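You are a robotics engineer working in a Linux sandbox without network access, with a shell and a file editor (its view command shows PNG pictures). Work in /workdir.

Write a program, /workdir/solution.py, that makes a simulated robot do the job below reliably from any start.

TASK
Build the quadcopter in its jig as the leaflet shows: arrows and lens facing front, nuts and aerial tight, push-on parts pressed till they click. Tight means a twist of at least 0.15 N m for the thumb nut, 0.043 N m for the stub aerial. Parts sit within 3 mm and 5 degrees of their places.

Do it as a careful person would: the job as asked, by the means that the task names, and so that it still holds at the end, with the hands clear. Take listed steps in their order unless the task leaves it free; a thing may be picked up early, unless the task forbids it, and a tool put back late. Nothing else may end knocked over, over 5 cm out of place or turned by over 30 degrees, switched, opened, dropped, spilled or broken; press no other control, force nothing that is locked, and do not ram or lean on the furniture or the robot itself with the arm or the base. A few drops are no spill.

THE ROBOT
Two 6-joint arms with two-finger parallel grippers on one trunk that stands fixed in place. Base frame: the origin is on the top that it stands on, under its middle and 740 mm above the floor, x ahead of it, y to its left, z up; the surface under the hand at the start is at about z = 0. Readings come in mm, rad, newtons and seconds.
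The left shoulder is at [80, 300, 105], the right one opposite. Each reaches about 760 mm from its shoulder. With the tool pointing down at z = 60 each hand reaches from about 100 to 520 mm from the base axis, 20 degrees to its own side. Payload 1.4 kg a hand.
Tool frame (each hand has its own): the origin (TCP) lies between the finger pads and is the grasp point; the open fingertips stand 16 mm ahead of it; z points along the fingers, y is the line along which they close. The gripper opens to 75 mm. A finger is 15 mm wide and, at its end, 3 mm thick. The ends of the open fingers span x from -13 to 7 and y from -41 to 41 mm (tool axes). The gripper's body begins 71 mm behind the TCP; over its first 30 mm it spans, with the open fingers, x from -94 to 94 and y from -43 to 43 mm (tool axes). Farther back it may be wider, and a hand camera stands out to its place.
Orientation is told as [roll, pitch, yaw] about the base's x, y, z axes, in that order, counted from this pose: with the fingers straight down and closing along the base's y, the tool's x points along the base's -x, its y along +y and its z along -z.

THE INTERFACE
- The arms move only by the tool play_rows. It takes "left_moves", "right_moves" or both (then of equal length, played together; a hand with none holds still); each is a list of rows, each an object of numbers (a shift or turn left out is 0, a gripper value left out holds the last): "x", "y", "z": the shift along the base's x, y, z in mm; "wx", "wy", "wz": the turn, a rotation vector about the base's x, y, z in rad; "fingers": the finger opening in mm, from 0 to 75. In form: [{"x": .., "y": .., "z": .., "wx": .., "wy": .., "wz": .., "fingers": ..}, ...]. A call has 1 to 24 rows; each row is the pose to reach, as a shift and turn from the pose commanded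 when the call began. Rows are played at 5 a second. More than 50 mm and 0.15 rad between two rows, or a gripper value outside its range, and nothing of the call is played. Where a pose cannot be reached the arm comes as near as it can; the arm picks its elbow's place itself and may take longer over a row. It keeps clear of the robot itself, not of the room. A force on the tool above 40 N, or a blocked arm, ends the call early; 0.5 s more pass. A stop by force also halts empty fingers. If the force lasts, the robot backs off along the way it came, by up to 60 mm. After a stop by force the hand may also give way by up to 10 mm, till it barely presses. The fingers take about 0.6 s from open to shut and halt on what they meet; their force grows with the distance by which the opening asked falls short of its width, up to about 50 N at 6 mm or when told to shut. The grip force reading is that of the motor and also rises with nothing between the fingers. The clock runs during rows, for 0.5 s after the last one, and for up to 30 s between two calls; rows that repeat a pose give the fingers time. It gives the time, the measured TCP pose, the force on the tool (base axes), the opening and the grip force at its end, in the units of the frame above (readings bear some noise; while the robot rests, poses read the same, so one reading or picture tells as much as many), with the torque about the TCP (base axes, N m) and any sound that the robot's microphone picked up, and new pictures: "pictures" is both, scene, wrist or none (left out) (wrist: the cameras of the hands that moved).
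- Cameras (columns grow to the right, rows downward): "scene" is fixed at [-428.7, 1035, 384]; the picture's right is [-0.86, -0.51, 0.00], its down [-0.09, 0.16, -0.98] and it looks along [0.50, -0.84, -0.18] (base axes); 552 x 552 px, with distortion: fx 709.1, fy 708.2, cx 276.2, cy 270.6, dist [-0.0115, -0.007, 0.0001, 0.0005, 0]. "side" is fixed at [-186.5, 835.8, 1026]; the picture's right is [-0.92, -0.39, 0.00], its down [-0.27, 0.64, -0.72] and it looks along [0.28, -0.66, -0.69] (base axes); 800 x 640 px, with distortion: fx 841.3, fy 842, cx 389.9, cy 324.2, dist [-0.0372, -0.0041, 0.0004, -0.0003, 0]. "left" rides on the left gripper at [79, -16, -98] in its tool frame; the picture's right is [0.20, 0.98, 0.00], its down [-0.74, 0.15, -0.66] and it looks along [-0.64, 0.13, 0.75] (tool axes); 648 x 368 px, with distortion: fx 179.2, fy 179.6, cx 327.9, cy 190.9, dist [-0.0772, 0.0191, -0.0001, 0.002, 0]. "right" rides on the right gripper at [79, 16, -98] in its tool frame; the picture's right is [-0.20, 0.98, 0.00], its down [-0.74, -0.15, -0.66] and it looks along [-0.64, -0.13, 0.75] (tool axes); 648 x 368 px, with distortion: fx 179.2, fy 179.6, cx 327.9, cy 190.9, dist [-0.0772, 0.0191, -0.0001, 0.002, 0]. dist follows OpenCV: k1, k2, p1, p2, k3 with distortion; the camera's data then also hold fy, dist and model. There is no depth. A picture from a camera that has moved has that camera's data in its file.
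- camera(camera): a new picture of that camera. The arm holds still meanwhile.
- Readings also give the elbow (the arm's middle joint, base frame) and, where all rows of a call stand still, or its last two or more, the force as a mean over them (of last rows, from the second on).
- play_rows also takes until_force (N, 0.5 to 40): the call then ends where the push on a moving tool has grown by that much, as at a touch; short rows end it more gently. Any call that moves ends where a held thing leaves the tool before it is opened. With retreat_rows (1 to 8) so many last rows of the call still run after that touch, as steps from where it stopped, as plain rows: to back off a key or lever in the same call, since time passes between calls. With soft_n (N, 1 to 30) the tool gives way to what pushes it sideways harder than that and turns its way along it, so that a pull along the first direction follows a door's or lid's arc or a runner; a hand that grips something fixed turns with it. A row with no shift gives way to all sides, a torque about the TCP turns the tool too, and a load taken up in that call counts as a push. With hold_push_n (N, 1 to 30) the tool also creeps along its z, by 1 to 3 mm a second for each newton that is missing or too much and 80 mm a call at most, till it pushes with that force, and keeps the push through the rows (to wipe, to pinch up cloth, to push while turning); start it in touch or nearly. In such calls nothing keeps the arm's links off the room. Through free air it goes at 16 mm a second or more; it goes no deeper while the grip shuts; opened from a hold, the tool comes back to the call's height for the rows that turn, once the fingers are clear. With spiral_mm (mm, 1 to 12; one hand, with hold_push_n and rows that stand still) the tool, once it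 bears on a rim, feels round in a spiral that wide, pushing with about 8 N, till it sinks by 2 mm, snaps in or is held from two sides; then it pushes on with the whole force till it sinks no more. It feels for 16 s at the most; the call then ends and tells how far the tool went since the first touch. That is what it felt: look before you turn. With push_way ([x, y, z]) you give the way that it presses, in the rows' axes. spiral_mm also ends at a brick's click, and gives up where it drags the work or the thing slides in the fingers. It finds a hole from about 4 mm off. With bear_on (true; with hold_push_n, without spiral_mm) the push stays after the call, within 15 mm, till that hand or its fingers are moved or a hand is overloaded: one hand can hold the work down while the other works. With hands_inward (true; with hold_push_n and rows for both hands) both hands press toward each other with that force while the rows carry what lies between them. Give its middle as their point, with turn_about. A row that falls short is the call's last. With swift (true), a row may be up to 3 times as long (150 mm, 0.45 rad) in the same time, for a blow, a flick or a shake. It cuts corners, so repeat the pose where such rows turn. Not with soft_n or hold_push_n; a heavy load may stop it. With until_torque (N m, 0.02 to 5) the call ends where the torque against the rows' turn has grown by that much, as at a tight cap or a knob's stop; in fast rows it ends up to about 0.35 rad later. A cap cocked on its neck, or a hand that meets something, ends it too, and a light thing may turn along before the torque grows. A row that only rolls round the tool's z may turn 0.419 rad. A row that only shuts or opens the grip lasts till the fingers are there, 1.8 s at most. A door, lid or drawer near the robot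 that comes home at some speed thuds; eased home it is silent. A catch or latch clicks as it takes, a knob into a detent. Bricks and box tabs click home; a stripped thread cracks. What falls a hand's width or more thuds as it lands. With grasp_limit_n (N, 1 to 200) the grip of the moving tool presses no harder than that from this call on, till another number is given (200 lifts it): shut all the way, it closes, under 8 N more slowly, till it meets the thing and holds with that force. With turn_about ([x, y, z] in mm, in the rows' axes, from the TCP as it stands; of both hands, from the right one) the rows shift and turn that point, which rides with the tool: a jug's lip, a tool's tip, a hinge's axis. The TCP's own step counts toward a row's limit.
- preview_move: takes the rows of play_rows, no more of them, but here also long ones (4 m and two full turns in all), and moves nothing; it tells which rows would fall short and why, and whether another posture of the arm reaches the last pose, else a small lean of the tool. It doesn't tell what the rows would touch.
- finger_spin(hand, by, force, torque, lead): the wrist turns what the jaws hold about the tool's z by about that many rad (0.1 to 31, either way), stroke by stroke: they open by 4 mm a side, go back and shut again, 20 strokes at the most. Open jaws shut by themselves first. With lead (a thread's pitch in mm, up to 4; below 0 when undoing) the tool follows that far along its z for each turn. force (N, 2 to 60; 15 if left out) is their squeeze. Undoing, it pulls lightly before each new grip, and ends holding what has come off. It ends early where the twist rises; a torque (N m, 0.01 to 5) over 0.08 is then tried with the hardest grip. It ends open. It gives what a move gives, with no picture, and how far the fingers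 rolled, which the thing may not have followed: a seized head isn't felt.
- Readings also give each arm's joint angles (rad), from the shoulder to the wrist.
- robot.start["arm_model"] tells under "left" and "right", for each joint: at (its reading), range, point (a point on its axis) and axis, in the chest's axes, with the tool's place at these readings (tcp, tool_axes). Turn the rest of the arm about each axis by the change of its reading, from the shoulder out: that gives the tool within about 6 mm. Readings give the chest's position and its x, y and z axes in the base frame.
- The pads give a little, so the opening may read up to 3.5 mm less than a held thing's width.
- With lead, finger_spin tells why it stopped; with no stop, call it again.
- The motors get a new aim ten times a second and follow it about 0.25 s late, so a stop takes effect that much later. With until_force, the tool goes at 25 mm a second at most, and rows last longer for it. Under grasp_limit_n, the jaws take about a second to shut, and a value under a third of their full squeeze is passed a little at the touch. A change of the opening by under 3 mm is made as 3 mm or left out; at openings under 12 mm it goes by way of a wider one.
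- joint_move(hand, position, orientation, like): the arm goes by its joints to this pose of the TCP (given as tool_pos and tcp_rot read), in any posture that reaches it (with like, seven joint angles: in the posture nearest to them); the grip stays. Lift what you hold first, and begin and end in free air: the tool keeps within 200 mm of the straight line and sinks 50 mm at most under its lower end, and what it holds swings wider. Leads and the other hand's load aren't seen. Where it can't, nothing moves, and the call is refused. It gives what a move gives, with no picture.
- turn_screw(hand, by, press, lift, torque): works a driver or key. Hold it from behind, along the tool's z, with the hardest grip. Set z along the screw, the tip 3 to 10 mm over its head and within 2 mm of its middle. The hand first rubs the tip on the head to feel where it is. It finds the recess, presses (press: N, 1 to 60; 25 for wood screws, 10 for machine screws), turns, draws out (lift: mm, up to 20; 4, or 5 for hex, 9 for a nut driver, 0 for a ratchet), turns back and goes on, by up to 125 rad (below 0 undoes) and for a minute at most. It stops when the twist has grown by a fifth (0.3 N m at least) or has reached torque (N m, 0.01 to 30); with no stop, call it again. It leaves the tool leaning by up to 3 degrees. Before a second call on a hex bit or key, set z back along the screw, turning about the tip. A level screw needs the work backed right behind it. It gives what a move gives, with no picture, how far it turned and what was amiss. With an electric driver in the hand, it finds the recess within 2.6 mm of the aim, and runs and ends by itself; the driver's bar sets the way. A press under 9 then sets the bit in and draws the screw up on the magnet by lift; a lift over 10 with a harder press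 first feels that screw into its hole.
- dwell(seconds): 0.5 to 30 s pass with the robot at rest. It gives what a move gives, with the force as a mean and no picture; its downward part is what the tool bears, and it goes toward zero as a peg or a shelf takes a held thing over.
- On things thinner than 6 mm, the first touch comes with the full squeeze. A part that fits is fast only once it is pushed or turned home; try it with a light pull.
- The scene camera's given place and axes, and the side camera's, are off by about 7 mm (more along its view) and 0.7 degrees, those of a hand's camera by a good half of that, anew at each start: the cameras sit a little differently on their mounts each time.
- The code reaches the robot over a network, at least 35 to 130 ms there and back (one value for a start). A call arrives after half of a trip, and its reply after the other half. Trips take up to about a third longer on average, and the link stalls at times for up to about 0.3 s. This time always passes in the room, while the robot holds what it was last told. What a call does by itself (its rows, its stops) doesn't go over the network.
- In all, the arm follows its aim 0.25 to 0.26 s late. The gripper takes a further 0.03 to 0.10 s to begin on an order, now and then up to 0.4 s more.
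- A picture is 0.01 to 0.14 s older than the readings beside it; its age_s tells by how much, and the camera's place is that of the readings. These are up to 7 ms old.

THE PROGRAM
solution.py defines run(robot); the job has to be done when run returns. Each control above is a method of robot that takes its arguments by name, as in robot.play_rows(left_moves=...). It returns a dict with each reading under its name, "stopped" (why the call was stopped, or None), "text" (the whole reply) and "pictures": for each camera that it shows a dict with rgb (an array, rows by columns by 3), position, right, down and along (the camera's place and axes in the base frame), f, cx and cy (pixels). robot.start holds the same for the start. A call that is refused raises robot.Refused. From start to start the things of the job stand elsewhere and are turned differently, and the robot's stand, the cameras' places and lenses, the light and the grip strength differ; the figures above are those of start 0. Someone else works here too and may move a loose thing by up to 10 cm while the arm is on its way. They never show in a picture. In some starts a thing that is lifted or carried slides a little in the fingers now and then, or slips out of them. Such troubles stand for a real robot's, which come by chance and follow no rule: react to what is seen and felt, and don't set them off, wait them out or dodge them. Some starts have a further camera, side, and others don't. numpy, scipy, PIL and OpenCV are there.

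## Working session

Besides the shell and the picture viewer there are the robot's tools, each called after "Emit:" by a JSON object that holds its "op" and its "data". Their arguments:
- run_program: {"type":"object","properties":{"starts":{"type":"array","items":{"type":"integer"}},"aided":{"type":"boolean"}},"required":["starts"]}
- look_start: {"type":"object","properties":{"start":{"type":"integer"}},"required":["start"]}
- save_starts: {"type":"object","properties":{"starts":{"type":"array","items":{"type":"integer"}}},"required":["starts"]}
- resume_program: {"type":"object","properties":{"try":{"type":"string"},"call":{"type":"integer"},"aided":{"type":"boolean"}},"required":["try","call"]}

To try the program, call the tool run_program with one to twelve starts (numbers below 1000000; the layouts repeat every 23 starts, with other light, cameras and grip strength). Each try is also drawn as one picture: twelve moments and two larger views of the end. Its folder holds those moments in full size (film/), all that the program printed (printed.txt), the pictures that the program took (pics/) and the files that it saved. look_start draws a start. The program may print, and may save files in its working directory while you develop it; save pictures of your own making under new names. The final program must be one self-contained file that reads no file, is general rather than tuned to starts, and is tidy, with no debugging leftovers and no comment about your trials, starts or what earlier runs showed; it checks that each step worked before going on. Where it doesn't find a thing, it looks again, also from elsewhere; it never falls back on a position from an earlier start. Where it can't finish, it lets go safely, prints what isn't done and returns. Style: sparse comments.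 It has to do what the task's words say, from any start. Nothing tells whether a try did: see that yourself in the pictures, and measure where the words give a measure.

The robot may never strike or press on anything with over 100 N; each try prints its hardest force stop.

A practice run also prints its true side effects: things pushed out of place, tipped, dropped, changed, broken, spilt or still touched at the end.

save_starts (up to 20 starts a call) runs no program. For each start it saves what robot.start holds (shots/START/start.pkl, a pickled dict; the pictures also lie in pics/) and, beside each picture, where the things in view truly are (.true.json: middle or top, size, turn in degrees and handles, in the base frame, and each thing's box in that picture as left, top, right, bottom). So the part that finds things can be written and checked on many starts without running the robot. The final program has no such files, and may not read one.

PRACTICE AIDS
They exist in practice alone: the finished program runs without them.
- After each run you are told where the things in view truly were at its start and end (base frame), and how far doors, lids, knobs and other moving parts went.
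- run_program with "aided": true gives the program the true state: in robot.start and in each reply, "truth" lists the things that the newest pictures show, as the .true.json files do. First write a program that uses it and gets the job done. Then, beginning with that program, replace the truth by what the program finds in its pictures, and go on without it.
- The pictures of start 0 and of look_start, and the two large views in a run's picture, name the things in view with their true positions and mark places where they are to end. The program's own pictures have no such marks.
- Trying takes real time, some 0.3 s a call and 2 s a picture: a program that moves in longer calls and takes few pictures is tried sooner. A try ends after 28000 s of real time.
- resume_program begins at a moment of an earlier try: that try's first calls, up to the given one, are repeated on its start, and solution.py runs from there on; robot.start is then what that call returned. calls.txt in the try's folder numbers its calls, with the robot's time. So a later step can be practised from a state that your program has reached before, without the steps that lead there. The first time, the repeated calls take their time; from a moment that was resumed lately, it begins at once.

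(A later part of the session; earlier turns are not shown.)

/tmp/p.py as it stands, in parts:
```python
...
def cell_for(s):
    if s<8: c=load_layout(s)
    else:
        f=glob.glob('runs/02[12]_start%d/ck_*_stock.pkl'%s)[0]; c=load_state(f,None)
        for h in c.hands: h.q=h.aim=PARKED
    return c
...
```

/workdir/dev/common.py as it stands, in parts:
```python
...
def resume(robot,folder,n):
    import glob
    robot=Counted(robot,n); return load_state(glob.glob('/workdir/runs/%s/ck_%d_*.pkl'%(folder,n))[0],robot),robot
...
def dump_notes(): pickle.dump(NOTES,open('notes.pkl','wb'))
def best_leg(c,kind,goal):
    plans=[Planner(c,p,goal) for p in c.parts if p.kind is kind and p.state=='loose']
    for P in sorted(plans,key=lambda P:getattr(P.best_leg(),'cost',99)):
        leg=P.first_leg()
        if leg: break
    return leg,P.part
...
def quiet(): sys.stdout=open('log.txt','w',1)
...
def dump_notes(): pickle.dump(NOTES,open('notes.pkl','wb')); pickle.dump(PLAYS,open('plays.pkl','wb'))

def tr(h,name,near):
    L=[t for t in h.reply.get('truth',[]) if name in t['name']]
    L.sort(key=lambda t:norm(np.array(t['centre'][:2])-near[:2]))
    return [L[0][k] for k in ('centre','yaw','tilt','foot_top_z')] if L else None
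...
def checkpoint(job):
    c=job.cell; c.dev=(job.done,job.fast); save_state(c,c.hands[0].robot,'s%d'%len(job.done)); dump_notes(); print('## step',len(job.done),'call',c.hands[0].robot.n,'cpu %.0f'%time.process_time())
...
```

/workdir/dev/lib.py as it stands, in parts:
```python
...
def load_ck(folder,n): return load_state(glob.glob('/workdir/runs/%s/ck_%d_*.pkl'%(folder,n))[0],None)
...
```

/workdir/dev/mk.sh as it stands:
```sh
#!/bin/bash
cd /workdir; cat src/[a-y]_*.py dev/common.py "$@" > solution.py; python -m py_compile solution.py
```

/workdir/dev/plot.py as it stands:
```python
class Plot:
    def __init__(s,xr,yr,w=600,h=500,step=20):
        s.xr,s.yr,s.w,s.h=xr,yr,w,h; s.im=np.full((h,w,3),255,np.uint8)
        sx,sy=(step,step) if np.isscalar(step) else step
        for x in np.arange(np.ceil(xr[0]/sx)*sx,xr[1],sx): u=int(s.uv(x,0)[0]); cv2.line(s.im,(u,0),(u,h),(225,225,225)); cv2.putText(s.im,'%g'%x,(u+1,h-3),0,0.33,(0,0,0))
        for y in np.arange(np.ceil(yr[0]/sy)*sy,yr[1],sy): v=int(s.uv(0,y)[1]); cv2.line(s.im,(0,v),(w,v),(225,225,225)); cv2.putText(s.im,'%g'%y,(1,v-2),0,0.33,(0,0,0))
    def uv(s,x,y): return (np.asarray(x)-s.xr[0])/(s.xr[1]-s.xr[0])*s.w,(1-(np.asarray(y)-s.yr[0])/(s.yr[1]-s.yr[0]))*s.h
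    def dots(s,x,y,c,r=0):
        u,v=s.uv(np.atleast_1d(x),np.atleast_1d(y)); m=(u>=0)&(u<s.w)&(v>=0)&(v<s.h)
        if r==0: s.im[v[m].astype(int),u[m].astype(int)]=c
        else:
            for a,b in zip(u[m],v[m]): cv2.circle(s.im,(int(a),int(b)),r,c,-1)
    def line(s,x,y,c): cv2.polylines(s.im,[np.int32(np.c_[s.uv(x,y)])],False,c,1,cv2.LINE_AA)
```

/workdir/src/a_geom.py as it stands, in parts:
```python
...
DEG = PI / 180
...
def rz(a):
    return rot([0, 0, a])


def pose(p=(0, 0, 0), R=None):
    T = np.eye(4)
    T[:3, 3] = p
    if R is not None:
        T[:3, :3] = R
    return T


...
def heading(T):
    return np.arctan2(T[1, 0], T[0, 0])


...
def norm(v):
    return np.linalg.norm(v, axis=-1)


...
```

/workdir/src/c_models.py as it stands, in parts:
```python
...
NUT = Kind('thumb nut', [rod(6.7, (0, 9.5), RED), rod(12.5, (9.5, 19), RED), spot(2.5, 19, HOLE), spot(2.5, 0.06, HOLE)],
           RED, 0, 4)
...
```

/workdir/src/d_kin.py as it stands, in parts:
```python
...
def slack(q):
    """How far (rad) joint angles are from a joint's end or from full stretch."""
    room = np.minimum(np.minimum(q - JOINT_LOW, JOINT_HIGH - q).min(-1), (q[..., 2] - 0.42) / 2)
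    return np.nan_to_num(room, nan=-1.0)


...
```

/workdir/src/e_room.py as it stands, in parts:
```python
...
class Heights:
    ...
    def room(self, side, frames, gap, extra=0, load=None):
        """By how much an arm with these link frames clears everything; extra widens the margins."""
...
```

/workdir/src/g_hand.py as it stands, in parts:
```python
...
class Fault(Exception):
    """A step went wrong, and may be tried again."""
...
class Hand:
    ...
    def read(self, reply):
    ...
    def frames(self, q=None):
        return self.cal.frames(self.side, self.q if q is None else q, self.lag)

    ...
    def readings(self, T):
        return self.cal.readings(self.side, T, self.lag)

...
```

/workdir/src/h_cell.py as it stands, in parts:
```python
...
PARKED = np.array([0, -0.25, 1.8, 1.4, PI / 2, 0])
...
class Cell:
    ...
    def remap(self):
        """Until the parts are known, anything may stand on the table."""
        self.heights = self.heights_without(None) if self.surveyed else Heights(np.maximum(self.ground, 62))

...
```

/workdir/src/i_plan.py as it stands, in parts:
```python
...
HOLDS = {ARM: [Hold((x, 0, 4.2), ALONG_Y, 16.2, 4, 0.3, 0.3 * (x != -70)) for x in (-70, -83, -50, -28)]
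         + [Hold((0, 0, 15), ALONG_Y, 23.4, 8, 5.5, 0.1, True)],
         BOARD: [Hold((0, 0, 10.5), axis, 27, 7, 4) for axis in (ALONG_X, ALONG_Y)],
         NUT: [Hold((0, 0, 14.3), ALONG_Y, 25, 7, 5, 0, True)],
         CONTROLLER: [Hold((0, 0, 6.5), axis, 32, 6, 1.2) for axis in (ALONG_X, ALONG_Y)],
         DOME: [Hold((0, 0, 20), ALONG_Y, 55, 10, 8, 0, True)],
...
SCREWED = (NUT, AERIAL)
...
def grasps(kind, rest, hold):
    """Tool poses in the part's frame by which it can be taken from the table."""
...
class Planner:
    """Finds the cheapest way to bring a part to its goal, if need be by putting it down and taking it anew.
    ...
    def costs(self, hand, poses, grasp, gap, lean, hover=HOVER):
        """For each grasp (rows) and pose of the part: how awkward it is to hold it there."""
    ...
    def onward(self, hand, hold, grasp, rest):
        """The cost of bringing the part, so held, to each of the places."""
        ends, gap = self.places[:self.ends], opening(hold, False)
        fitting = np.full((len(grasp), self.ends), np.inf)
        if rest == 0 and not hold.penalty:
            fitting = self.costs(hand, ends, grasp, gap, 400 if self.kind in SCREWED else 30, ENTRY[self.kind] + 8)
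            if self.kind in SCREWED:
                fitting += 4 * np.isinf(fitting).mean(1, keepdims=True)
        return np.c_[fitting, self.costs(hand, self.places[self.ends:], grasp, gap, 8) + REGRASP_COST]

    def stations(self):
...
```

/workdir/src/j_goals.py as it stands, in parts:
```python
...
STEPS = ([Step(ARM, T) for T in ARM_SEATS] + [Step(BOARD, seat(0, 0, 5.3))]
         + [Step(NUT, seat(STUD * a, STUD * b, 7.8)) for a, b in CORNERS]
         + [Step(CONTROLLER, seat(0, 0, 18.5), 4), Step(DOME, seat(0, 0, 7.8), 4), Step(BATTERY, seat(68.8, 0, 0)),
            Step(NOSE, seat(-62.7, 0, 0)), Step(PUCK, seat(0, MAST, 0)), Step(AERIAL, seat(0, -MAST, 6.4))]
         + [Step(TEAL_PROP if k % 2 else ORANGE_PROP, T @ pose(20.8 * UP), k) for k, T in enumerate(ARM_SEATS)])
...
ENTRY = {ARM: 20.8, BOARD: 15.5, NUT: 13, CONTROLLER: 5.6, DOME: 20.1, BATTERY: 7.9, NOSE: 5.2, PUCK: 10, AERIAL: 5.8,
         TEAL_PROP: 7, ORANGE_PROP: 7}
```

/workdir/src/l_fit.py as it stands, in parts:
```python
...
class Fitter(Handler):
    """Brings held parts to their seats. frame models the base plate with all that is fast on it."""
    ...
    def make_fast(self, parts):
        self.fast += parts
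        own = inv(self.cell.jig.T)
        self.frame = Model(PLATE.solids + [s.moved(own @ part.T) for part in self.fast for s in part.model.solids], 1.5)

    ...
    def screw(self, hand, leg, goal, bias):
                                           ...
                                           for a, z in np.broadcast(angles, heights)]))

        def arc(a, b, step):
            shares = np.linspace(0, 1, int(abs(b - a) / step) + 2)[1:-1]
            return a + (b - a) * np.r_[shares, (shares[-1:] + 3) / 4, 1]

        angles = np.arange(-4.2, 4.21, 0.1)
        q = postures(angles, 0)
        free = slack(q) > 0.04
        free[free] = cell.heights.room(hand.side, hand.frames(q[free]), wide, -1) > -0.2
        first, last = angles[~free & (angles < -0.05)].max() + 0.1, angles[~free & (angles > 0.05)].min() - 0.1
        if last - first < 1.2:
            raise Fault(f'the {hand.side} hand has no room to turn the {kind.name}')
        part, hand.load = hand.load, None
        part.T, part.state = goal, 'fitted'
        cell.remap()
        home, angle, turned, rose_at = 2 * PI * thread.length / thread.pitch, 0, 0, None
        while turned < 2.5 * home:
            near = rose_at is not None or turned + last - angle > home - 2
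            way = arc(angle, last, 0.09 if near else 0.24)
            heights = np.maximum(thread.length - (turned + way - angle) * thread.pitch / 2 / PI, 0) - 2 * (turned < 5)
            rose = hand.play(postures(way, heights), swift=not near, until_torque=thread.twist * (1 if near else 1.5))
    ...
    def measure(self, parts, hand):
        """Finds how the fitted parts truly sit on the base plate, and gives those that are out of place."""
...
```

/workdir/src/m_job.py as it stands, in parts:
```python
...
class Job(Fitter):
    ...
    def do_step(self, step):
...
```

```bash
cd /workdir && cat src/c_models.py dev/lib.py dev/n.py; cat /tmp/p.py
```

```text
# ---------------------------------------------------------------- the things, in mm, as they sit in the finished quadcopter

GREY, BLACK, STEEL, WHITE = (178, 175, 170), (62, 62, 64), (190, 190, 190), (205, 205, 208)
MOSS, BRASS, HOLE, COAL = (68, 84, 74), (170, 135, 60), (25, 25, 28), (52, 52, 56)
RED, SAGE, COPPER, GREEN = (175, 52, 47), (85, 105, 97), (120, 75, 45), (55, 97, 70)
BLUE, YELLOW, SLATE = (48, 76, 135), (205, 155, 58), (88, 91, 99)
TEAL, ORANGE = (46, 135, 153), (215, 95, 42)
DECK, STUD, MAST = 30.0, 33.9, 59.8
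CORNERS = [(1, 1), (1, -1), (-1, -1), (-1, 1)]


def rounded(x, y, z, r, colour):
    cuts = [(0, r, r), (r, 0, r), (r, r, 0), (0.42 * r,) * 3, (0.3 * r, 0.3 * r, r), (0.3 * r, r, 0.3 * r),
            (r, 0.3 * r, 0.3 * r)]
    return Solid([p for a, b, c in cuts for p in itertools.product((a - x, x - a), (b - y, y - b), (c, z - c))], colour)


def rim(x, y, wall, z, colour):
    inner = (x[0] + wall, x[1] - wall)
    return [box((x[0], inner[0]), (-y, y), z, colour), box((inner[1], x[1]), (-y, y), z, colour),
            box(inner, (-y, wall - y), z, colour), box(inner, (y - wall, y), z, colour)]


def arrow(base, tip, width, z):
    return slab([(base, -width), (base, width), (tip, 0)], (z, z + 0.2), WHITE)


def plate_solids():
    z = (DECK - 3, DECK)
    solids = [box((-43.5, 43.5), (-43.5, 43.5), z, BLACK), arrow(6.9, -9.5, 7.7, DECK),
              box((-77.3, -43.5), (-15.7, 15.7), z, BLACK), box((43.5, 89.2), (-32.2, 32.2), z, BLACK),
              box((-11.75, 11.75), (-69.4, -43.5), z, BLACK), box((-11.75, 11.75), (43.5, 69.4), z, BLACK),
              rod(4.6, (DECK, 36.4), BRASS, (0, -MAST)), rod(2.7, (36.4, 42.2), BRASS, (0, -MAST)),
              rod(2.9, (DECK, 40), STEEL, (0, MAST))]
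    solids += rim((-76.1, -49.3), 14.38, 3, (DECK, 35.2), YELLOW) + rim((50.5, 87.15), 31.57, 2.9, (DECK, 37.9), MOSS)
    for a, b in CORNERS:
        solids += [rod(2.25, (DECK, 50.8), STEEL, (STUD * a, STUD * b)), rod(1.46, (DECK, 34.7), STEEL, (20.9 * a, 20.9 * b))]
    return solids


def stand_solids():
    solids = [box((-97, 97), (-97, 97), (0, 8), GREY)]
    for a, b in CORNERS:
        solids += [rod(10.7, (8, DECK), GREY, (79.7 * a, 79.7 * b)), rod(10, (8, 12), HOLE, (STUD * a, STUD * b), 0.3),
                   rod(5.4, (12, DECK - 3), HOLE, (STUD * a, STUD * b), 0.3)]
    return solids


def finger_solids(gap):
    solids = []
    for s in (-1, 1):
        tip = [(6.2, 0.2, 15.8), (6.2, 2.8, 15.8), (-5.8, 0.2, 15.8), (-5.8, 2.8, 15.8)]
        knee = [(6.3, 0.2, -11.4), (6.3, 7.6, -11.4), (-27, 0.2, -11.4), (-27, 3, -11.4)]
        root = [(6.1, 0.2, -44.7), (6.1, 21.6, -44.7), (-43, 0.2, -27), (-63, 0.2, -42), (-63, 15, -42)]
        solids += [Solid([(x, s * (gap / 2 + y), z) for x, y, z in piece], BLACK) for piece in (tip + knee, knee + root)]
        solids.append(box((-94, 9), (s * (gap / 2 + 0.2), s * (gap / 2 + 30)), (-70, -42.5), BLACK, 0))
    return solids + [box((-94, 12), (-50, 50), (-160, -62), BLACK, 0)]


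@functools.lru_cache(64)
def gripper_model(gap):
    return Model(finger_solids(gap), 1.5)


def arm_solids():
    wires = [box((-50, -11), (y - 0.9, y + 0.9), (4.2, 5), colour, 0.2)
             for y, colour in ((1.9, (160, 135, 65)), (0, COAL), (-1.9, (140, 68, 58)))]
    return [box((-89.2, -8), (-8.1, 8.1), (0, 4.2), SAGE), rod(12.4, (0, 4.21), SAGE), rod(10, (4.2, 8.5), COPPER),
            lathe([(11.7, 8.5), (11.7, 18.6), (7.7, 20.8)], COAL), rod(1.66, (20.8, 27.8), STEEL),
            spot(2.94, 4.2, HOLE, (-65.05, 0)), spot(2.37, 4.2, HOLE, (-83.44, 0))] + wires


def board_solids():
    solids = [box((-43, 43), (-43, 43), (0, 2.5), GREEN), box((-13.5, 13.5), (-13.5, 13.5), (2.5, 13.2), (150, 150, 153)),
              arrow(-30.3, -41.9, 5.4, 2.5), box((32, 41), (-9.1, 9.1), (2.5, 4), YELLOW)]
    for s in (-1, 1):
        solids += [rod(1.66, (13.2, 18.8), BRASS, (0, 10 * s))] + [spot(3, 2.5, HOLE, (x, 34 * s)) for x in (-34, 34)]
        solids += [box((x - 3.07, x + 3.07), (29.4 * s, 37.4 * s), (2.5, 3), COAL) for x in (-12, 0, 12)]
    return solids


def controller_solids():
    return [box((-16, 16), (-16, 16), (0, 8.55), BLUE), arrow(-0.3, -12.2, 5.6, 8.55),
            box((6.1, 13.85), (-5.9, 5.9), (8.55, 9.4), COAL)] + [spot(2.2, 8.55, HOLE, (0, y)) for y in (-10, 10)]


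def propeller_solids(colour, twist):
    a = np.arange(24) * PI / 12
    outline = np.c_[21.2 * np.cos(a), 7.55 * np.sin(a), 0 * a]
    blade = Solid(np.vstack([outline, 0.7 * outline[::2] + 0.8 * UP, 0.7 * outline[::2] - 0.8 * UP]), colour)
    return [lathe([(6, 0), (6, 13), (0.8, 17)], colour)] + [
        blade.moved(pose(R=rz(turn)) @ pose((22.7, 0, 4.6), rx(twist))) for turn in (0, PI)]


class Kind:
    """A kind of part. fold counts the turns about z after which it looks the same; 0 is for round things."""

    def __init__(self, name, solids, key, fold=1, count=1, lies=False):
        self.name, self.model, self.key, self.fold, self.count = name, Model(solids, 1.5), key, fold, count
        hulls = [ConvexHull(s.points) for s in solids]
        self.middle = np.average(self.model.centres, 0, [h.volume for h in hulls])
        keyed = (self.model.colours == key).all(1)
        self.key_middle = self.model.centres[keyed].mean(0)
        self.key_area = sum(h.area / 4 for h, k in zip(hulls, keyed) if k)
        self.radius = norm(self.model.corners - self.middle).max()
        self.skin = skin(solids, 7)
        self.rests = self.stable_poses()
        self.usual = [k for k, T in enumerate(self.rests) if k == 0 or lies and abs(T[2, 2]) < 0.5]

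    def stable_poses(self):
        """The ways it can lie on a table, upright first, with its middle over the origin."""
        hull, ups = ConvexHull(self.model.corners), [UP]
        heights = -hull.equations @ np.r_[self.middle, 1]
        for k in np.argsort(heights):
            up = -hull.equations[k, :3]
            if (hull.equations @ np.r_[self.middle - up * heights[k], 1]).max() < 1e-3:
                up = up if self.fold else np.array([np.hypot(*up[:2]), 0, up[2]])
                twins = [up, up * [-1, -1, 1]] if self.fold == 2 else [up]
                if max(u @ t for u in ups for t in twins) < 0.85:
                    ups.append(up)
        poses = []
        for up in ups:
            R = rot(unit(np.cross(up, UP) + [0, 1e-7, 0]) * np.arccos(np.clip(up[2], -1, 1)))
            poses.append(pose([*(-R @ self.middle)[:2], -(self.model.corners @ R[2]).min()], R))
        return poses


PLATE, STAND = Model(plate_solids(), 1.5), Model(stand_solids(), 1.5)
JIG = Kind('jig', stand_solids() + plate_solids(), YELLOW)
ARM = Kind('motor arm', arm_solids(), COAL, count=4)
BOARD = Kind('power board', board_solids(), GREEN)
NUT = Kind('thumb nut', [rod(6.7, (0, 9.5), RED), rod(12.5, (9.5, 19), RED), spot(2.5, 19, HOLE), spot(2.5, 0.06, HOLE)],
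           RED, 0, 4)
CONTROLLER = Kind('flight controller', controller_solids(), BLUE)
DOME = Kind('dome cover', [lathe([(27.5, 0), (27.5, 25.6), (24, 33.9), (14, 38.5), (4, 40)], YELLOW)], YELLOW, 0)
BATTERY = Kind('battery', [rounded(14.35, 28, 25.5, 2.5, SLATE), box((-14.6, 14.6), (-8.8, 8.8), (5, 25.7), YELLOW)],
               YELLOW, 2)
NOSE = Kind('nose camera', [rounded(9.9, 10.95, 24, 1.5, WHITE),
                            rod(6.75, (9.9, 16.9), COAL).moved(pose((0, 0, 15.2), ry(-PI / 2)))], WHITE)
PUCK = Kind('positioning puck', [rod(8.65, (0, 12.2), COAL), rod(6.6, (12.2, 24), COAL),
                                 lathe([(12.1, 24), (12.9, 25), (12.9, 32), (10.9, 34)], WHITE)], WHITE, 0, lies=True)
AERIAL = Kind('stub aerial', [rod(7.14, (0, 9.2), BRASS), lathe([(6.92, 9.2), (6.12, 40.5), (4.3, 42)], COAL),
                              spot(3.1, 0.05, HOLE)], COAL, 0, lies=True)
TEAL_PROP = Kind('teal propeller', propeller_solids(TEAL, 0.3), TEAL, 2, 2)
ORANGE_PROP = Kind('orange propeller', propeller_solids(ORANGE, -0.3), ORANGE, 2, 2)
KINDS = [BOARD, DOME, BATTERY, TEAL_PROP, ORANGE_PROP, CONTROLLER, NUT, PUCK, NOSE, ARM, AERIAL]
import glob as _g
for f in sorted(_g.glob('/workdir/src/[a-y]_*.py'))+['/workdir/dev/tools.py','/workdir/dev/plot.py']: exec(compile(open(f).read(),f,'exec'))
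def toolT(e,h): return pose(e[h+'_tool_pos'],Rotation.from_euler('xyz',e[h+'_tcp_rot']).as_matrix()@DOWN)
class NoRobot:
    start=pickle.load(open('/workdir/shots/0/start.pkl','rb'))
def load_cell(path):
    D=pickle.load(open(path,'rb')); c=Cell(NoRobot()); c.cal.errors=D['errors']; c.jig=Body(JIG.model,D['jig']); c.lay_ground()
    for d in D['views']:
        v=object.__new__(View); v.__dict__=dict({'gap':75},**d); v.raw=np.float32(v.raw); c.place_view(v); c.tone(c.hands[SIDES.index(v.side)],v); c.views.append(v)
    return c,D
def truth(s):
    th={}
    for f in glob.glob(f'/workdir/shots/{s%23}/pics/*.true.json'):
        for x in json.load(open(f))['things']: th[(x['name'],tuple(x['centre']))]=x
    return list(th.values())
def load_measured(path):
    c,D=load_cell(path); c.measure_table()
    for v in c.views: c.tone(c.hands[SIDES.index(v.side)],v)
    return c,D
def load_layout(s):
    D=pickle.load(open(f'/workdir/dev/layout{s}.pkl','rb')); c=Cell(NoRobot()); c.cal.errors=D['errors']; c.jig=Body(JIG.model,D['jig'])
    c.table,c.table_turn,c.leaflet=D['table']; c.measured=c.surveyed=True
    K={k.name:k for k in KINDS}; c.parts=[Part(K[n],T,r) for n,r,T in D['parts']]
    for h in c.hands: h.q=h.aim=PARKED
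    c.lay_ground(); return c
exec(compile(open('/workdir/dev/common.py').read(),'common','exec'))
def load_ck(folder,n): return load_state(glob.glob('/workdir/runs/%s/ck_%d_*.pkl'%(folder,n))[0],None)
def load_notes(folder):
    out=[]
    for tag,d,b in pickle.load(open('/workdir/runs/%s/notes.pkl'%folder,'rb')):
        v=object.__new__(View); v.__dict__=d; v.image=v.raw=np.float32(v.raw); out.append((tag,v,b))
    return out
exec(open('dev/lib.py').read())
ims=[]; lab=[]; S=int(os.environ.get('S',2)); cache={}
def get(a):
    f,k=a.split(':')
    if f not in cache: cache[f]=load_notes(os.path.basename(sorted(glob.glob('runs/%s*'%f))[0]))
    return cache[f][int(k)]
for a in sys.argv[1:]:
    tag,v,bs=get(a); v.spread=None
    bodies=[Body(getattr(SHARED[n],'model',SHARED[n]),T) for n,T in bs]; v.riders=[(gripper_model(round(v.gap)),inv(MOUNT[v.side]))]
    e=fit([v],bodies,(1.5,))[0] if bodies else None
    crop=tuple(map(int,os.environ['CROP'].split(','))) if 'CROP' in os.environ else None
    if crop is None:
        uv=v.project(apply(bodies[0].T,bodies[0].model.corners)); m=(uv.min(0)+uv.max(0))/2; r=int(os.environ.get('R',70)); m=np.clip(m,r,v.size-r).astype(int); crop=(m[0]-r,m[1]-r,m[0]+r,m[1]+r)
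    if os.environ.get('BOTH') or os.environ.get('RAW'): ims.append(draw(v,None,S,crop)); lab.append(a+' '+tag)
    if not os.environ.get('RAW'): ims.append(draw(v,e,S,crop)); lab.append('%s %s %.2f'%(a,tag,bodies[0].support if bodies else 0))
montage(ims,int(os.environ.get('COLS',3)),labels=lab)
exec(open('dev/lib.py').read())
import time
def cell_for(s):
    if s<8: c=load_layout(s)
    else:
        f=glob.glob('runs/02[12]_start%d/ck_*_stock.pkl'%s)[0]; c=load_state(f,None)
        for h in c.hands: h.q=h.aim=PARKED
    return c
if __name__=='__main__':
  for s in map(int,sys.argv[1:]):
    c=cell_for(s); out=[]; t0=time.time()
    for k,(kind,T,host) in enumerate(STEPS):
        goal=c.jig.T@T; legs=[]
        for it in range(5):
            if not any(p.kind is kind and p.state=='loose' for p in c.parts): leg=None; p=None; break
            leg,p=best_leg(c,kind,goal)
            if leg is None: break
            legs.append('%s%d/%d'%(leg.hand.side[0]+('~%.1f~'%leg.hold.penalty if leg.hold.penalty else ''),*[round(np.arccos(min(1,-(X@leg.grasp)[2,2]))/DEG) for X in (leg.source,leg.target)]))
            p.T,p.rest=leg.target,leg.rest
            if leg.last: break
            c.remap()
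        if leg is None: out.append('**%s NONE %s**'%(kind.name,None if p is None else (p.middle()[:2].round(),p.rest)))
        else: out.append('>'.join(legs))
        if p is not None: p.T,p.state=goal,'fitted'
        c.remap()
    print(s,'%.0fs'%(time.time()-t0),' '.join(out),flush=True)
```

```bash
cd /workdir && cat > /tmp/q.py <<'E'
exec(open('dev/lib.py').read())
c=load_ck('018_start0',343)
for h in c.hands: h.q=h.aim=PARKED
for k in range(5):
    T=c.jig.T@STEPS[k].seat; p=min([p for p in c.parts if p.state=='fitted' and p.kind is STEPS[k].kind],key=lambda p:norm(p.T[:3,3]-T[:3,3])); p.T=T
c.remap()
goal=c.jig.T@STEPS[5].seat
leg,p=best_leg(c,NUT,goal); hand=leg.hand
seated=leg.target@leg.grasp; centre=goal[:3,3]
print(seated[:3,3]-centre)
angles=np.arange(-4.2,4.21,0.1)
q=hand.readings(np.array([pose(centre,rz(-a))@pose(-centre)@seated for a in angles]))
print((slack(q)>0.04).astype(int))
for wide in (38,35,33):
  for ex in (-1,-2):
    print(wide,ex,c.heights.room(hand.side,hand.frames(q),wide,ex).round(0))
E
python /tmp/q.py
```

```text
[ 0.   0.  23.1]
[0 1 1 1 1 0 0 0 0 0 0 0 0 0 0 0 0 0 0 0 0 0 0 0 0 0 0 0 0 0 0 0 0 0 0 0 0 0 1 1 1 1 1 0 0 0 0 0 0 0 0 0 0 0 0 0 0 0 0 0 0 0 0 0 1 1 1 1 0 0 0 0 0 0 0 0 0 0 0 0 0 0 0 0
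 0]
38 -1 [ 7.  7.  7.  7.  7.  7.  7. nan nan nan nan nan nan nan nan nan nan nan nan nan nan nan nan nan nan nan nan nan nan nan nan nan nan nan nan nan  7.  7.  7.  7.  7.  7.
  7.  7.  7.  7.  7.  7.  7.  7.  7.  7.  7.  7.  7.  7.  7.  7.  7.  7.  7.  7.  7.  7.  7.  7.  7.  7.  7.  7. nan nan nan nan nan nan nan nan nan nan nan nan nan nan
 nan]
38 -2 [ 7.  7.  7.  7.  7.  7.  7. nan nan nan nan nan nan nan nan nan nan nan nan nan nan nan nan nan nan nan nan nan nan nan nan nan nan nan nan nan  7.  7.  7.  7.  7.  7.
  7.  7.  7.  7.  7.  7.  7.  7.  7.  7.  7.  7.  7.  7.  7.  7.  7.  7.  7.  7.  7.  7.  7.  7.  7.  7.  7.  7. nan nan nan nan nan nan nan nan nan nan nan nan nan nan
 nan]
35 -1 [ 7.  7.  7.  7.  7.  7.  7. nan nan nan nan nan nan nan nan nan nan nan nan nan nan nan nan nan nan nan nan nan nan nan nan nan nan nan nan nan  7.  7.  7.  7.  7.  7.
  7.  7.  7.  7.  7.  7.  7.  7.  7.  7.  7.  7.  7.  7.  7.  7.  7.  7.  7.  7.  7.  7.  7.  7.  7.  7.  7.  7. nan nan nan nan nan nan nan nan nan nan nan nan nan nan
 nan]
35 -2 [ 7.  7.  7.  7.  7.  7.  7. nan nan nan nan nan nan nan nan nan nan nan nan nan nan nan nan nan nan nan nan nan nan nan nan nan nan nan nan nan  7.  7.  7.  7.  7.  7.
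  7.  7.  7.  7.  7.  7.  7.  7.  7.  7.  7.  7.  7.  7.  7.  7.  7.  7.  7.  7.  7.  7.  7.  7.  7.  7.  7.  7. nan nan nan nan nan nan nan nan nan nan nan nan nan nan
 nan]
33 -1 [ 7.  7.  7.  7.  7.  7.  7. nan nan nan nan nan nan nan nan nan nan nan nan nan nan nan nan nan nan nan nan nan nan nan nan nan nan nan nan nan  7.  7.  7.  7.  7.  7.
  7.  7.  7.  7.  7.  7.  7.  7.  7.  7.  7.  7.  7.  7.  7.  7.  7.  7.  7.  7.  7.  7.  7.  7.  7.  7.  7.  7. nan nan nan nan nan nan nan nan nan nan nan nan nan nan
 nan]
33 -2 [ 7.  7.  7.  7.  7.  7.  7. nan nan nan nan nan nan nan nan nan nan nan nan nan nan nan nan nan nan nan nan nan nan nan nan nan nan nan nan nan  7.  7.  7.  7.  7.  7.
  7.  7.  7.  7.  7.  7.  7.  7.  7.  7.  7.  7.  7.  7.  7.  7.  7.  7.  7.  7.  7.  7.  7.  7.  7.  7.  7.  7. nan nan nan nan nan nan nan nan nan nan nan nan nan nan
 nan]/workdir/src/e_room.py:61: RuntimeWarning: invalid value encountered in cast
  i = np.clip((points[..., 1] - cls.ORIGIN[1] + 0.5).astype(int), 0, cls.SHAPE[0] - 1)
/workdir/src/e_room.py:62: RuntimeWarning: invalid value encountered in cast
  j = np.clip((points[..., 0] - cls.ORIGIN[0] + 0.5).astype(int), 0, cls.SHAPE[1] - 1)
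```

```bash
cd /workdir && cat src/d_kin.py; cat >> /tmp/q.py <<'E'
print(q[34:50]); print(hand.side,centre)
E
python /tmp/q.py 2>/dev/null | tail -17
```

```text
# ---------------------------------------------------------------- the arms' geometry

SHOULDER = {'left': np.array([60., 300., 0.]), 'right': np.array([60., -300., 0.])}
JOINT_LOW = np.array([-2.58, -1.536, 0.035, -1.536, 0.035, -2.059])
JOINT_HIGH = np.array([2.58, 2.059, 3.054, 1.536, 3.107, 2.059])
JOINT_ZERO = np.array([0, 0, PI / 2, PI / 2, PI / 2, 0])
JOINT_AT = np.array([(0, 0, 0), (20, 0, 105), (0, 0, 264), (245, 0, 60), (0, 0, -74), (0, 0, 0)], float)
JOINT_AXIS = np.array([(0, 0, 1), (0, 1, 0), (0, 1, 0), (0, 1, 0), (-1, 0, 0), (0, 0, -1)], float)
LINK_MASS = np.array([0, 1.47, 0.98, 0.47, 0.4, 0.75])
LINK_MIDDLE = np.array([(0, 0, 0), (0, 0, 130), (120, 0, 55), (45, 0, -55), (0, 0, -5), (-5, 0, -75)], float)
FLANGE = pose((-44, 0, -166.3), DOWN)
MOUNT = {'left': pose((78.4, -16.4, -98.1), rot([-0.5995, -0.4875, 1.3028])),
         'right': pose((78.4, 16.4, -98.1), rot([-0.5150, -0.6317, 1.6894]))}


def links(side, q):
    """The frames of the six links, for one or many sets of joint angles."""
    a = (np.asarray(q) - JOINT_ZERO)[..., None, None]
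    K = np.cross(np.eye(3), JOINT_AXIS[:, None])
    frames = np.zeros(a.shape[:-2] + (4, 4))
    frames[..., :3, :3] = np.eye(3) + np.sin(a) * K + (1 - np.cos(a)) * (K @ K)
    frames[..., :3, 3], frames[..., 3, 3] = JOINT_AT, 1
    frames[..., 0, :3, 3] += SHOULDER[side]
    for k in range(1, 6):
        frames[..., k, :, :] = frames[..., k - 1, :, :] @ frames[..., k, :, :]
    return frames


def forward(side, q):
    return links(side, q)[..., -1, :, :] @ FLANGE


def joints(side, T):
    """Joint angles for one or many tool poses; NaN where the arm is too short."""
    R = T[..., :3, :3]
    wrist = T[..., :3, 3] - 44 * R[..., 0] - 166.3 * R[..., 2] - SHOULDER[side]
    turn = np.arctan2(wrist[..., 1], wrist[..., 0])
    c, s = np.cos(turn)[..., None], np.sin(turn)[..., None]
    out, across, up = c * R[..., 0, :] + s * R[..., 1, :], c * R[..., 1, :] - s * R[..., 0, :], R[..., 2, :]
    pitch = np.arctan2(-out[..., 2], -up[..., 2])
    swing = np.arcsin(np.clip(across[..., 2], -1, 1))
    roll = np.arctan2(across[..., 0], across[..., 1])
    u = np.hypot(wrist[..., 0], wrist[..., 1]) + 74 * np.sin(pitch) - 20
    v = wrist[..., 2] + 74 * np.cos(pitch) - 105
    d, upper, fore = np.hypot(u, v), 264., np.hypot(245, 60)
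    with np.errstate(invalid='ignore'):
        lift = np.arctan2(u, v) - np.arccos((upper ** 2 + d * d - fore ** 2) / (2 * upper * d))
        bend = PI - np.arccos((upper ** 2 + fore ** 2 - d * d) / (2 * upper * fore)) + np.arctan2(60, 245)
    return np.stack([turn, lift, bend, pitch + PI - lift - bend, PI / 2 - swing, roll], -1)


def slack(q):
    """How far (rad) joint angles are from a joint's end or from full stretch."""
    room = np.minimum(np.minimum(q - JOINT_LOW, JOINT_HIGH - q).min(-1), (q[..., 2] - 0.42) / 2)
    return np.nan_to_num(room, nan=-1.0)


def joint_axes(frames):
    return (frames[..., :3, :3] @ JOINT_AXIS[..., None])[..., 0]


def gravity_torques(side, q):
    frames = links(side, q)
    middles = (frames[..., :3, :3] @ LINK_MIDDLE[..., None])[..., 0] + frames[..., :3, 3]
    beyond = np.triu(np.ones((6, 6))) * LINK_MASS
    lever = beyond @ middles - frames[..., :3, 3] * beyond.sum(1)[:, None]
    return (np.cross(lever, [0, 0, -9.81e-3]) * joint_axes(frames)).sum(-1)


# ---------------------------------------------------------------- calibration

SIDES = ('left', 'right')
OFFSET, FLEX, CAMERA, FOOT, PLAY, ERRORS = slice(0, 6), slice(6, 12), slice(12, 18), slice(18, 24), 24, 25
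ERROR_SPREAD = np.r_[np.array([1.2, 1.2, 1.2, 2.5, 2.5, 2.5, 0.001, 0.03, 0.06, 0.1, 0.1, 0.001]) * DEG,
                     [3] * 3, [0.35 * DEG] * 3, 12, 12, 7, 0.4 * DEG, 0.6 * DEG, 0.01 * DEG, 0.05 * DEG]
ERROR_USUAL = np.r_[np.zeros(6), np.array([0, 0.04, 0.07, 0.2, 0, 0]) * DEG, np.zeros(12), 0.06 * DEG]


class Calibration:
    """Estimates each arm's errors together with the poses of the things that its camera has seen.

    lag is the way (-1 to 1) in which the first joint last took up its play.
    """

    def __init__(self):
        self.usual = {side: ERROR_USUAL.copy() for side in SIDES}
        self.errors = {side: ERROR_USUAL.copy() for side in SIDES}
        self.prior = {side: np.diag(ERROR_SPREAD ** 2) for side in SIDES}
        self.doubt = {side: np.diag(ERROR_SPREAD ** 2) for side in SIDES}
        self.sightings = []

    def set_mount(self, side, step, covariance):
        self.usual[side][CAMERA] = self.errors[side][CAMERA] = step
        self.prior[side][CAMERA, CAMERA] = covariance

    def foot(self, side):
        return nudged(pose(SHOULDER[side]), self.errors[side][FOOT]) @ pose(-SHOULDER[side])

    def true_joints(self, side, q, lag=0):
        e = self.errors[side]
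        return q + e[OFFSET] + e[FLEX] * gravity_torques(side, q) - np.multiply.outer(lag, np.eye(6)[0]) * e[PLAY]

    def frames(self, side, q, lag=0):
        return self.foot(side) @ links(side, self.true_joints(side, q, lag))

    def tool(self, side, q, lag=0):
        return self.frames(side, q, lag)[..., -1, :, :] @ FLANGE

    def readings(self, side, T, lag=0):
        """What the joints read when the tool truly is at T."""
        true = q = joints(side, inv(self.foot(side)) @ T)
        for _ in range(2):
            q = q + true - self.true_joints(side, q, lag)
        return q

    def mount(self, side):
        return nudged(MOUNT[side], self.errors[side][CAMERA])

    def slopes(self, side, q, lag, points):
        """How points that ride on the camera shift and turn with each of the arm's errors: (n, 6, ERRORS)."""
        def turns(axes, about):
            return np.concatenate([np.cross(axes, points[:, None] - about), axes], -1)

        def shifts(axes):
            return np.concatenate([axes, 0 * axes], -1)

        frames = self.frames(side, q, lag)
        tool = frames[:, -1] @ FLANGE
        own, world = tool[:, :3, :3].transpose(0, 2, 1), np.tile(np.eye(3), (len(q), 1, 1))
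        by_joint = turns(joint_axes(frames), frames[..., :3, 3])
        return np.concatenate([by_joint, by_joint * gravity_torques(side, q)[..., None], shifts(own),
                               turns(own, (tool @ self.mount(side))[:, None, :3, 3]), shifts(world),
                               turns(world, SHOULDER[side]), -by_joint[:, :1] * lag[:, None, None]], 1).transpose(0, 2, 1)

    def add(self, view, mark, seen_at, covariance):
        """mark is a body with an anchor, which is the prior mean and covariance of its pose."""
        self.sightings.append((view.side, view.q, view.lag, mark, inv(view.T) @ seen_at, np.linalg.inv(covariance)))

    def solve(self, rounds=2):
        marks = list({id(s[3]): s[3] for s in self.sightings}.values())
        slot = {id(m): 2 * ERRORS + 6 * k + np.arange(6) for k, m in enumerate(marks)}
        slot.update({side: ERRORS * k + np.arange(ERRORS) for k, side in enumerate(SIDES)})
        n = 2 * ERRORS + 6 * len(marks)
        for _ in range(rounds):
            H, g = np.zeros((n, n)), np.zeros(n)
            priors = [(id(m), m.anchor[1], gap_between(m.anchor[0], m.T)) for m in marks]
            for key, covariance, miss in priors + [(s, self.prior[s], self.usual[s] - self.errors[s]) for s in SIDES]:
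                info = np.linalg.inv(covariance)
                H[np.ix_(slot[key], slot[key])], g[slot[key]] = info, info @ miss
            self.misfit = []
            for side in {s[0] for s in self.sightings}:
                _, q, lag, things, relative, infos = zip(*[s for s in self.sightings if s[0] == side])
                q, lag = np.array(q), np.array(lag, float)
                seen = self.tool(side, q, lag) @ self.mount(side) @ np.array(relative)
                for mark, info, T, J in zip(things, infos, seen, self.slopes(side, q, lag, seen[:, :3, 3])):
                    r, J = gap_between(mark.T, T), np.c_[J, -np.eye(6)]
                    self.misfit.append((side, mark, r, r @ info @ r))
                    W = J.T @ info / np.sqrt(1 + r @ info @ r / 12)
                    idx = np.r_[slot[side], slot[id(mark)]]
                    H[np.ix_(idx, idx)] += W @ J
                    g[idx] += W @ r
            step = np.linalg.solve(H, g)
            for side in SIDES:
                self.errors[side] = self.errors[side] + step[slot[side]]
            for m in marks:
                m.T = nudged(m.T, step[slot[id(m)]])
[[  nan   nan   nan   nan   nan   nan]
 [  nan   nan   nan   nan   nan   nan]
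 [-0.86  1.08  0.42  1.58  1.6   1.39]
 [-0.86  1.02  0.55  1.52  1.6   1.49]
 [-0.86  0.97  0.64  1.48  1.6   1.59]
 [-0.86  0.93  0.71  1.44  1.6   1.69]
 [-0.86  0.9   0.77  1.41  1.6   1.79]
 [-0.86  0.87  0.83  1.39  1.6   1.89]
 [-0.86  0.84  0.88  1.37  1.6   2.  ]
 [-0.85  0.81  0.92  1.35  1.6   2.1 ]
 [-0.85  0.79  0.96  1.33  1.6   2.21]
 [-0.84  0.77  0.99  1.32  1.6   2.31]
 [-0.83  0.76  1.02  1.31  1.6   2.42]
 [-0.82  0.74  1.04  1.3   1.6   2.53]
 [-0.82  0.73  1.06  1.29  1.6   2.64]
 [-0.81  0.72  1.08  1.28  1.6   2.74]]
left [411.53 -44.98  37.8 ]
```

```bash
cd /workdir && python - <<'E'
import re
p='src/i_plan.py'; s=open(p).read()
old=s[s.index("        if rest == 0 and not hold.penalty:\n            fitting"):s.index("        return np.c_[fitting,")]
new='''        if rest == 0 and not hold.penalty:
            fitting = self.costs(hand, ends, grasp, gap + 5 * (self.kind in SCREWED), 30, ENTRY[self.kind] + 8)
            if self.kind in SCREWED:
                ahead, behind = (np.cumprod([np.roll(fitting < 15, way * k, 1) for k in range(16)], 0).sum(0) for way in (1, -1))
                fitting = np.where((np.minimum(ahead, behind) > 1) & (ahead + behind > 5), fitting + 40 / (ahead + behind + 1), np.inf)
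'''
s=s.replace(old,new); open(p,'w').write(s)
p='src/l_fit.py'; s=open(p).read()
s=s.replace("""        if last - first < 1.2:
            raise Fault(f'the {hand.side} hand has no room to turn the {kind.name}')
""","")
s=s.replace("""        free = slack(q) > 0.04
        free[free] = cell.heights.room(hand.side, hand.frames(q[free]), wide, -1) > -0.2
        first, last = angles[~free & (angles < -0.05)].max() + 0.1, angles[~free & (angles > 0.05)].min() - 0.1
""","""        free = slack(q) > 0.035
        free[free] = cell.heights.room(hand.side, hand.frames(q[free]), wide, -1) > -0.2
        first, last = angles[~free & (angles < -0.25)].max(initial=-4.2) + 0.1, angles[~free & (angles > 0.25)].min(initial=4.2) - 0.1
""")
open(p,'w').write(s)
E
cat > /tmp/p2.py <<'E'
exec(open('/tmp/p.py').read().split("if __name__")[0])
for s in map(int,sys.argv[1:]):
    c=cell_for(s); out=[]
    for k,(kind,T,host) in enumerate(STEPS[:15]):
        goal=c.jig.T@T
        ps=[p for p in c.parts if p.kind is kind and p.state=='loose']
        if not ps: out.append('no '+kind.name); continue
        p=ps[0]
        if kind in SCREWED:
            P=Planner(c,p,goal); best=[]
            for hand in c.hands:
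                hold=HOLDS[kind][0]; g=grasps(kind,0,hold); f=P.onward(hand,hold,g,0)[:,:24]
                i=f.min(1).argmin(); best.append('%s %.1f t%d n%d'%(hand.side[0],f.min(),round(np.arccos(min(1,-g[i][2,2]))/DEG),np.isfinite(f[i]).sum()))
            out.append(' '.join(best))
        p.T,p.state=goal,'fitted'
    print(s,c.jig.T[:2,3].round(),round(heading(c.jig.T)/DEG),' | '.join(out),flush=True)
E
python /tmp/p2.py $(seq 0 22) 2>&1 | grep -v Warn
```

```text
0 [378. -79.] 0 l 5.4 t18 n7 r 2.8 t9 n14 | l 8.6 t27 n4 r 2.3 t0 n15 | l 5.8 t18 n6 r 2.4 t0 n14 | l 2.8 t9 n14 r 2.4 t0 n14 | l 10.3 t36 n5 r 2.4 t0 n14
1 [368.  69.] 0 l 2.4 t0 n14 r 7.9 t27 n5 | l 2.8 t9 n14 r 4.7 t18 n9 | l 2.4 t0 n14 r 2.5 t0 n14 | l 2.4 t0 n14 r 5.0 t18 n8 | l 2.8 t9 n14 r 2.8 t9 n14
2 [387.  72.] 0 l 2.4 t0 n14 r 9.3 t27 n3 | l 2.8 t9 n14 r 5.8 t18 n6 | l 2.4 t0 n14 r 3.3 t9 n11 | l 2.4 t0 n14 r 5.8 t18 n6 | l 2.8 t9 n14 r 4.5 t9 n7
3 [325.  22.] 0 l 2.4 t0 n14 r 2.9 t9 n14 | l 2.9 t9 n13 r 2.4 t0 n14 | l 2.4 t0 n14 r 2.4 t0 n14 | l 2.3 t0 n15 r 2.4 t0 n14 | l 2.8 t9 n14 r 2.3 t0 n15
4 [386.  14.] -1 l 3.0 t9 n13 r 5.4 t18 n7 | l 5.0 t18 n8 r 3.0 t9 n13 | l 2.8 t9 n14 r 2.5 t0 n14 | l 2.5 t0 n14 r 2.8 t9 n14 | no nose camera | l 5.3 t18 n7 r 2.5 t0 n14
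5 [371. -79.] 0 l 4.8 t18 n9 r 2.8 t9 n14 | l 8.6 t27 n4 r 2.4 t0 n14 | l 5.8 t18 n6 r 2.3 t0 n15 | l 2.8 t9 n14 r 2.4 t0 n14 | l 9.3 t27 n3 r 2.4 t0 n14
6 [396.  21.] 0 l 2.8 t9 n14 r 7.1 t27 n7 | l 5.0 t18 n8 r 5.0 t18 n8 | l 3.0 t9 n13 r 2.8 t9 n14 | l 2.5 t0 n14 r 5.0 t18 n8 | l 5.3 t18 n7 r 3.1 t9 n12
7 [383.  22.] 0 l 2.5 t0 n14 r 7.1 t27 n7 | l 3.5 t9 n11 r 4.2 t9 n8 | l 2.4 t0 n14 r 2.6 t0 n15 | l 2.4 t0 n14 r 4.2 t9 n8 | l 3.7 t9 n10 r 2.8 t9 n14
8 [374. -30.] 0 l 2.9 t9 n14 r 3.4 t9 n11 | l 6.3 t18 n5 r 2.5 t0 n14 | l 3.1 t9 n13 r 2.4 t0 n14 | l 2.3 t0 n15 r 2.5 t0 n14 | l 6.9 t18 n4 r 2.4 t0 n14
9 [379.  72.] 0 l 2.8 t9 n14 r 7.9 t27 n5 | l 3.6 t9 n10 r 4.8 t18 n9 | l 2.5 t0 n14 r 2.8 t9 n14 | l 2.3 t0 n15 r 5.0 t18 n8 | l 3.6 t9 n10 r 2.8 t9 n14
10 [384. -76.] 0 l 5.4 t18 n7 r 2.8 t9 n14 | l 9.3 t27 n3 r 2.5 t0 n14 | l 5.8 t18 n6 r 2.4 t0 n14 | l 2.8 t9 n14 r 2.4 t0 n14 | l 10.3 t36 n5 r 2.4 t0 n14
11 [391. -82.] 0 l 6.3 t18 n5 r 3.2 t9 n12 | l 10.3 t36 n5 r 2.4 t0 n15 | l 7.0 t18 n4 r 2.4 t0 n14 | l 3.2 t9 n12 r 2.5 t0 n14 | l 10.9 t36 n4 r 2.5 t0 n14
12 [371.  21.] 0 l 2.5 t0 n14 r 5.4 t18 n7 | l 3.7 t9 n10 r 2.8 t9 n14 | l 2.4 t0 n14 r 2.4 t0 n14 | l 2.4 t0 n14 r 2.8 t9 n14 | l 3.9 t9 n9 r 2.4 t0 n14
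13 [377. -76.] 0 l 5.4 t18 n7 r 2.8 t9 n14 | l 9.3 t27 n3 r 2.4 t0 n14 | l 5.8 t18 n6 r 2.3 t0 n15 | l 2.8 t9 n14 r 2.4 t0 n14 | l 10.3 t36 n5 r 2.4 t0 n14
14 [385.  24.] 0 l 2.8 t9 n14 r 7.1 t27 n7 | l 5.0 t18 n8 r 3.6 t9 n10 | l 2.9 t9 n13 r 2.6 t0 n14 | l 2.4 t0 n14 r 3.6 t9 n10 | l 5.0 t18 n8 r 2.8 t9 n14
15 [373.  23.] 0 l 2.5 t0 n14 r 5.8 t18 n6 | l 3.5 t9 n11 r 3.0 t9 n13 | l 2.4 t0 n14 r 2.5 t0 n14 | l 2.4 t0 n14 r 2.9 t9 n14 | l 3.7 t9 n10 r 2.5 t0 n14
16 [375.  76.] 0 l 2.3 t0 n15 r 9.3 t27 n3 | l 2.5 t0 n14 r 5.4 t18 n7 | l 2.3 t0 n15 r 3.0 t9 n13 | l 2.4 t0 n14 r 5.8 t18 n6 | l 2.3 t0 n15 r 3.3 t9 n11
17 [380. -85.] 0 l 6.3 t18 n5 r 2.8 t9 n14 | l 10.3 t36 n5 r 2.3 t0 n15 | l 7.1 t27 n7 r 2.4 t0 n14 | l 3.4 t9 n11 r 2.3 t0 n15 | l 10.9 t36 n4 r 2.3 t0 n15
18 [378. -78.] 0 l 5.4 t18 n7 r 2.8 t9 n14 | l 9.3 t27 n3 r 2.4 t0 n14 | l 5.8 t18 n6 r 2.3 t0 n15 | l 2.8 t9 n14 r 2.4 t0 n14 | l 10.3 t36 n5 r 2.4 t0 n14
19 [341.  23.] 0 l 2.4 t0 n14 r 5.3 t18 n7 | l 2.9 t9 n13 r 2.9 t9 n14 | l 2.4 t0 n14 r 2.5 t0 n14 | l 2.3 t0 n15 r 3.1 t9 n12 | l 2.8 t9 n14 r 2.5 t0 n14
20 [381. -78.] 0 l 5.4 t18 n7 r 2.8 t9 n14 | l 8.6 t27 n4 r 2.5 t0 n14 | l 5.8 t18 n6 r 2.4 t0 n14 | l 2.8 t9 n14 r 2.4 t0 n14 | l 10.3 t36 n5 r 2.4 t0 n14
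21 [392.  22.] 0 l 2.8 t9 n14 r 7.1 t27 n7 | l 5.0 t18 n8 r 5.0 t18 n8 | l 3.0 t9 n13 r 2.8 t9 n14 | l 2.5 t0 n14 r 4.6 t9 n7 | l 5.3 t18 n7 r 2.8 t9 n14
22 [365. -80.] 0 no power board | l 5.4 t18 n7 r 2.4 t0 n14 | l 9.3 t27 n3 r 2.3 t0 n15 | l 6.3 t18 n5 r 2.4 t0 n14 | l 3.0 t9 n13 r 2.3 t0 n15 | l 10.3 t36 n5 r 2.3 t0 n15
```

```bash
cd /workdir && cat >> dev/common.py <<'E'
CURRENT=[None,None]
TRUE_NAME={'battery':'small battery'}
_note=note
def note(tag,*a):
    hs=[x for x in a if isinstance(x,Hand)]
    if hs and CURRENT[0] and tag.strip() in ('lowered','stroke','push') and 'truth' in hs[0].reply:
        a=a+('TRUE',tr(hs[0],CURRENT[0],CURRENT[1]))
    _note(tag,*a)
_fit_part=Fitter.fit_part
def _fp(self,leg,fussy):
    CURRENT[:]=leg.hand.load.kind.name,leg.target[:3,3]; print('goal',leg.target[:3,3].round(1)); return _fit_part(self,leg,fussy)
Fitter.fit_part=_fp
E
cat > dev/e13.py <<'E'
def run(robot):
    quiet(); c,robot=resume(robot,'018_start0',343); job=Job(c)
    for k in range(5):
        T=c.jig.T@STEPS[k].seat; p=min([p for p in c.parts if p.state=='fitted' and p.kind is STEPS[k].kind],key=lambda p:norm(p.T[:3,3]-T[:3,3])); p.T=T; job.done.append(p)
    c.remap()
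    for k in (8,'m',14,13,11):
        try:
            if k=='m':
                print('amiss',job.measure(job.done[:5],c.hands[0])); job.make_fast(job.done); continue
            part=job.do_step(STEPS[k]); job.done.append(part)
            if k>8: job.make_fast([part])
        except Exception: traceback.print_exc(file=sys.stdout)
        checkpoint(job)
    dump_notes()
E
dev/mk.sh dev/e13.py
```

```text
(no output)
```

Emit:
{"op": "resume_program", "data": {"try": "018_start0", "call": 343, "aided": true}}

```text
start 0: the program ran to its end; ended at 915 s after 186 calls; force stops 0; side effects: quad battery is still touched; picture: runs/030_start0/film.png
truly, at the start (base frame, mm): motor arm middle [304.0, 113.0, 14.0], turned -177.0 degrees; motor arm middle [166.0, 13.0, 14.0], turned -161.0 degrees; motor arm middle [453.0, 48.0, 14.0], turned 169.0 degrees; motor arm middle [396.0, 188.0, 14.0], turned 98.0 degrees; power board middle [108.0, -134.0, 10.0], turned -150.0 degrees; small battery middle [489.0, 198.0, 13.0], turned 88.0 degrees; thumb nut middle [342.0, 157.0, 10.0], turned -91.0 degrees; thumb nut middle [250.0, 210.0, 10.0], turned -90.0 degrees; thumb nut middle [295.0, 269.0, 10.0], turned -129.0 degrees; thumb nut middle [238.0, 267.0, 10.0], turned -121.0 degrees; flight controller middle [548.0, -389.0, 5.0], turned 136.0 degrees; dome cover middle [246.0, -215.0, 20.0], turned -71.0 degrees; nose camera middle [160.0, 114.0, 12.0], turned 71.0 degrees; stub aerial middle [364.0, 319.0, 7.0], turned -75.0 degrees; positioning puck middle [421.0, -238.0, 12.0], turned -117.0 degrees; teal propeller middle [472.0, -350.0, 9.0], turned -137.0 degrees
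truly, at the end (base frame, mm): motor arm middle [332.0, -131.0, 44.0], turned -137.0 degrees; motor arm middle [439.0, -131.0, 44.0], turned -42.0 degrees; motor arm middle [333.0, -27.0, 44.0], turned 134.0 degrees; motor arm middle [436.0, -26.0, 44.0], turned 49.0 degrees; power board middle [385.0, -80.0, 45.0], turned -90.0 degrees; small battery middle [452.0, -80.0, 57.0], turned 90.0 degrees; thumb nut middle [342.0, 157.0, 10.0], turned -91.0 degrees; thumb nut middle [250.0, 210.0, 10.0], turned -90.0 degrees; thumb nut middle [351.0, -46.0, 47.0], turned 114.0 degrees; thumb nut middle [238.0, 267.0, 10.0], turned -121.0 degrees; flight controller middle [548.0, -389.0, 5.0], turned 136.0 degrees; dome cover middle [246.0, -215.0, 20.0], turned -71.0 degrees; nose camera middle [160.0, 114.0, 12.0], turned 71.0 degrees; stub aerial middle [382.0, -278.0, 7.0], turned 128.0 degrees; positioning puck middle [467.0, 352.0, 11.0], turned -178.0 degrees; teal propeller middle [472.0, -350.0, 9.0], turned -137.0 degrees
```

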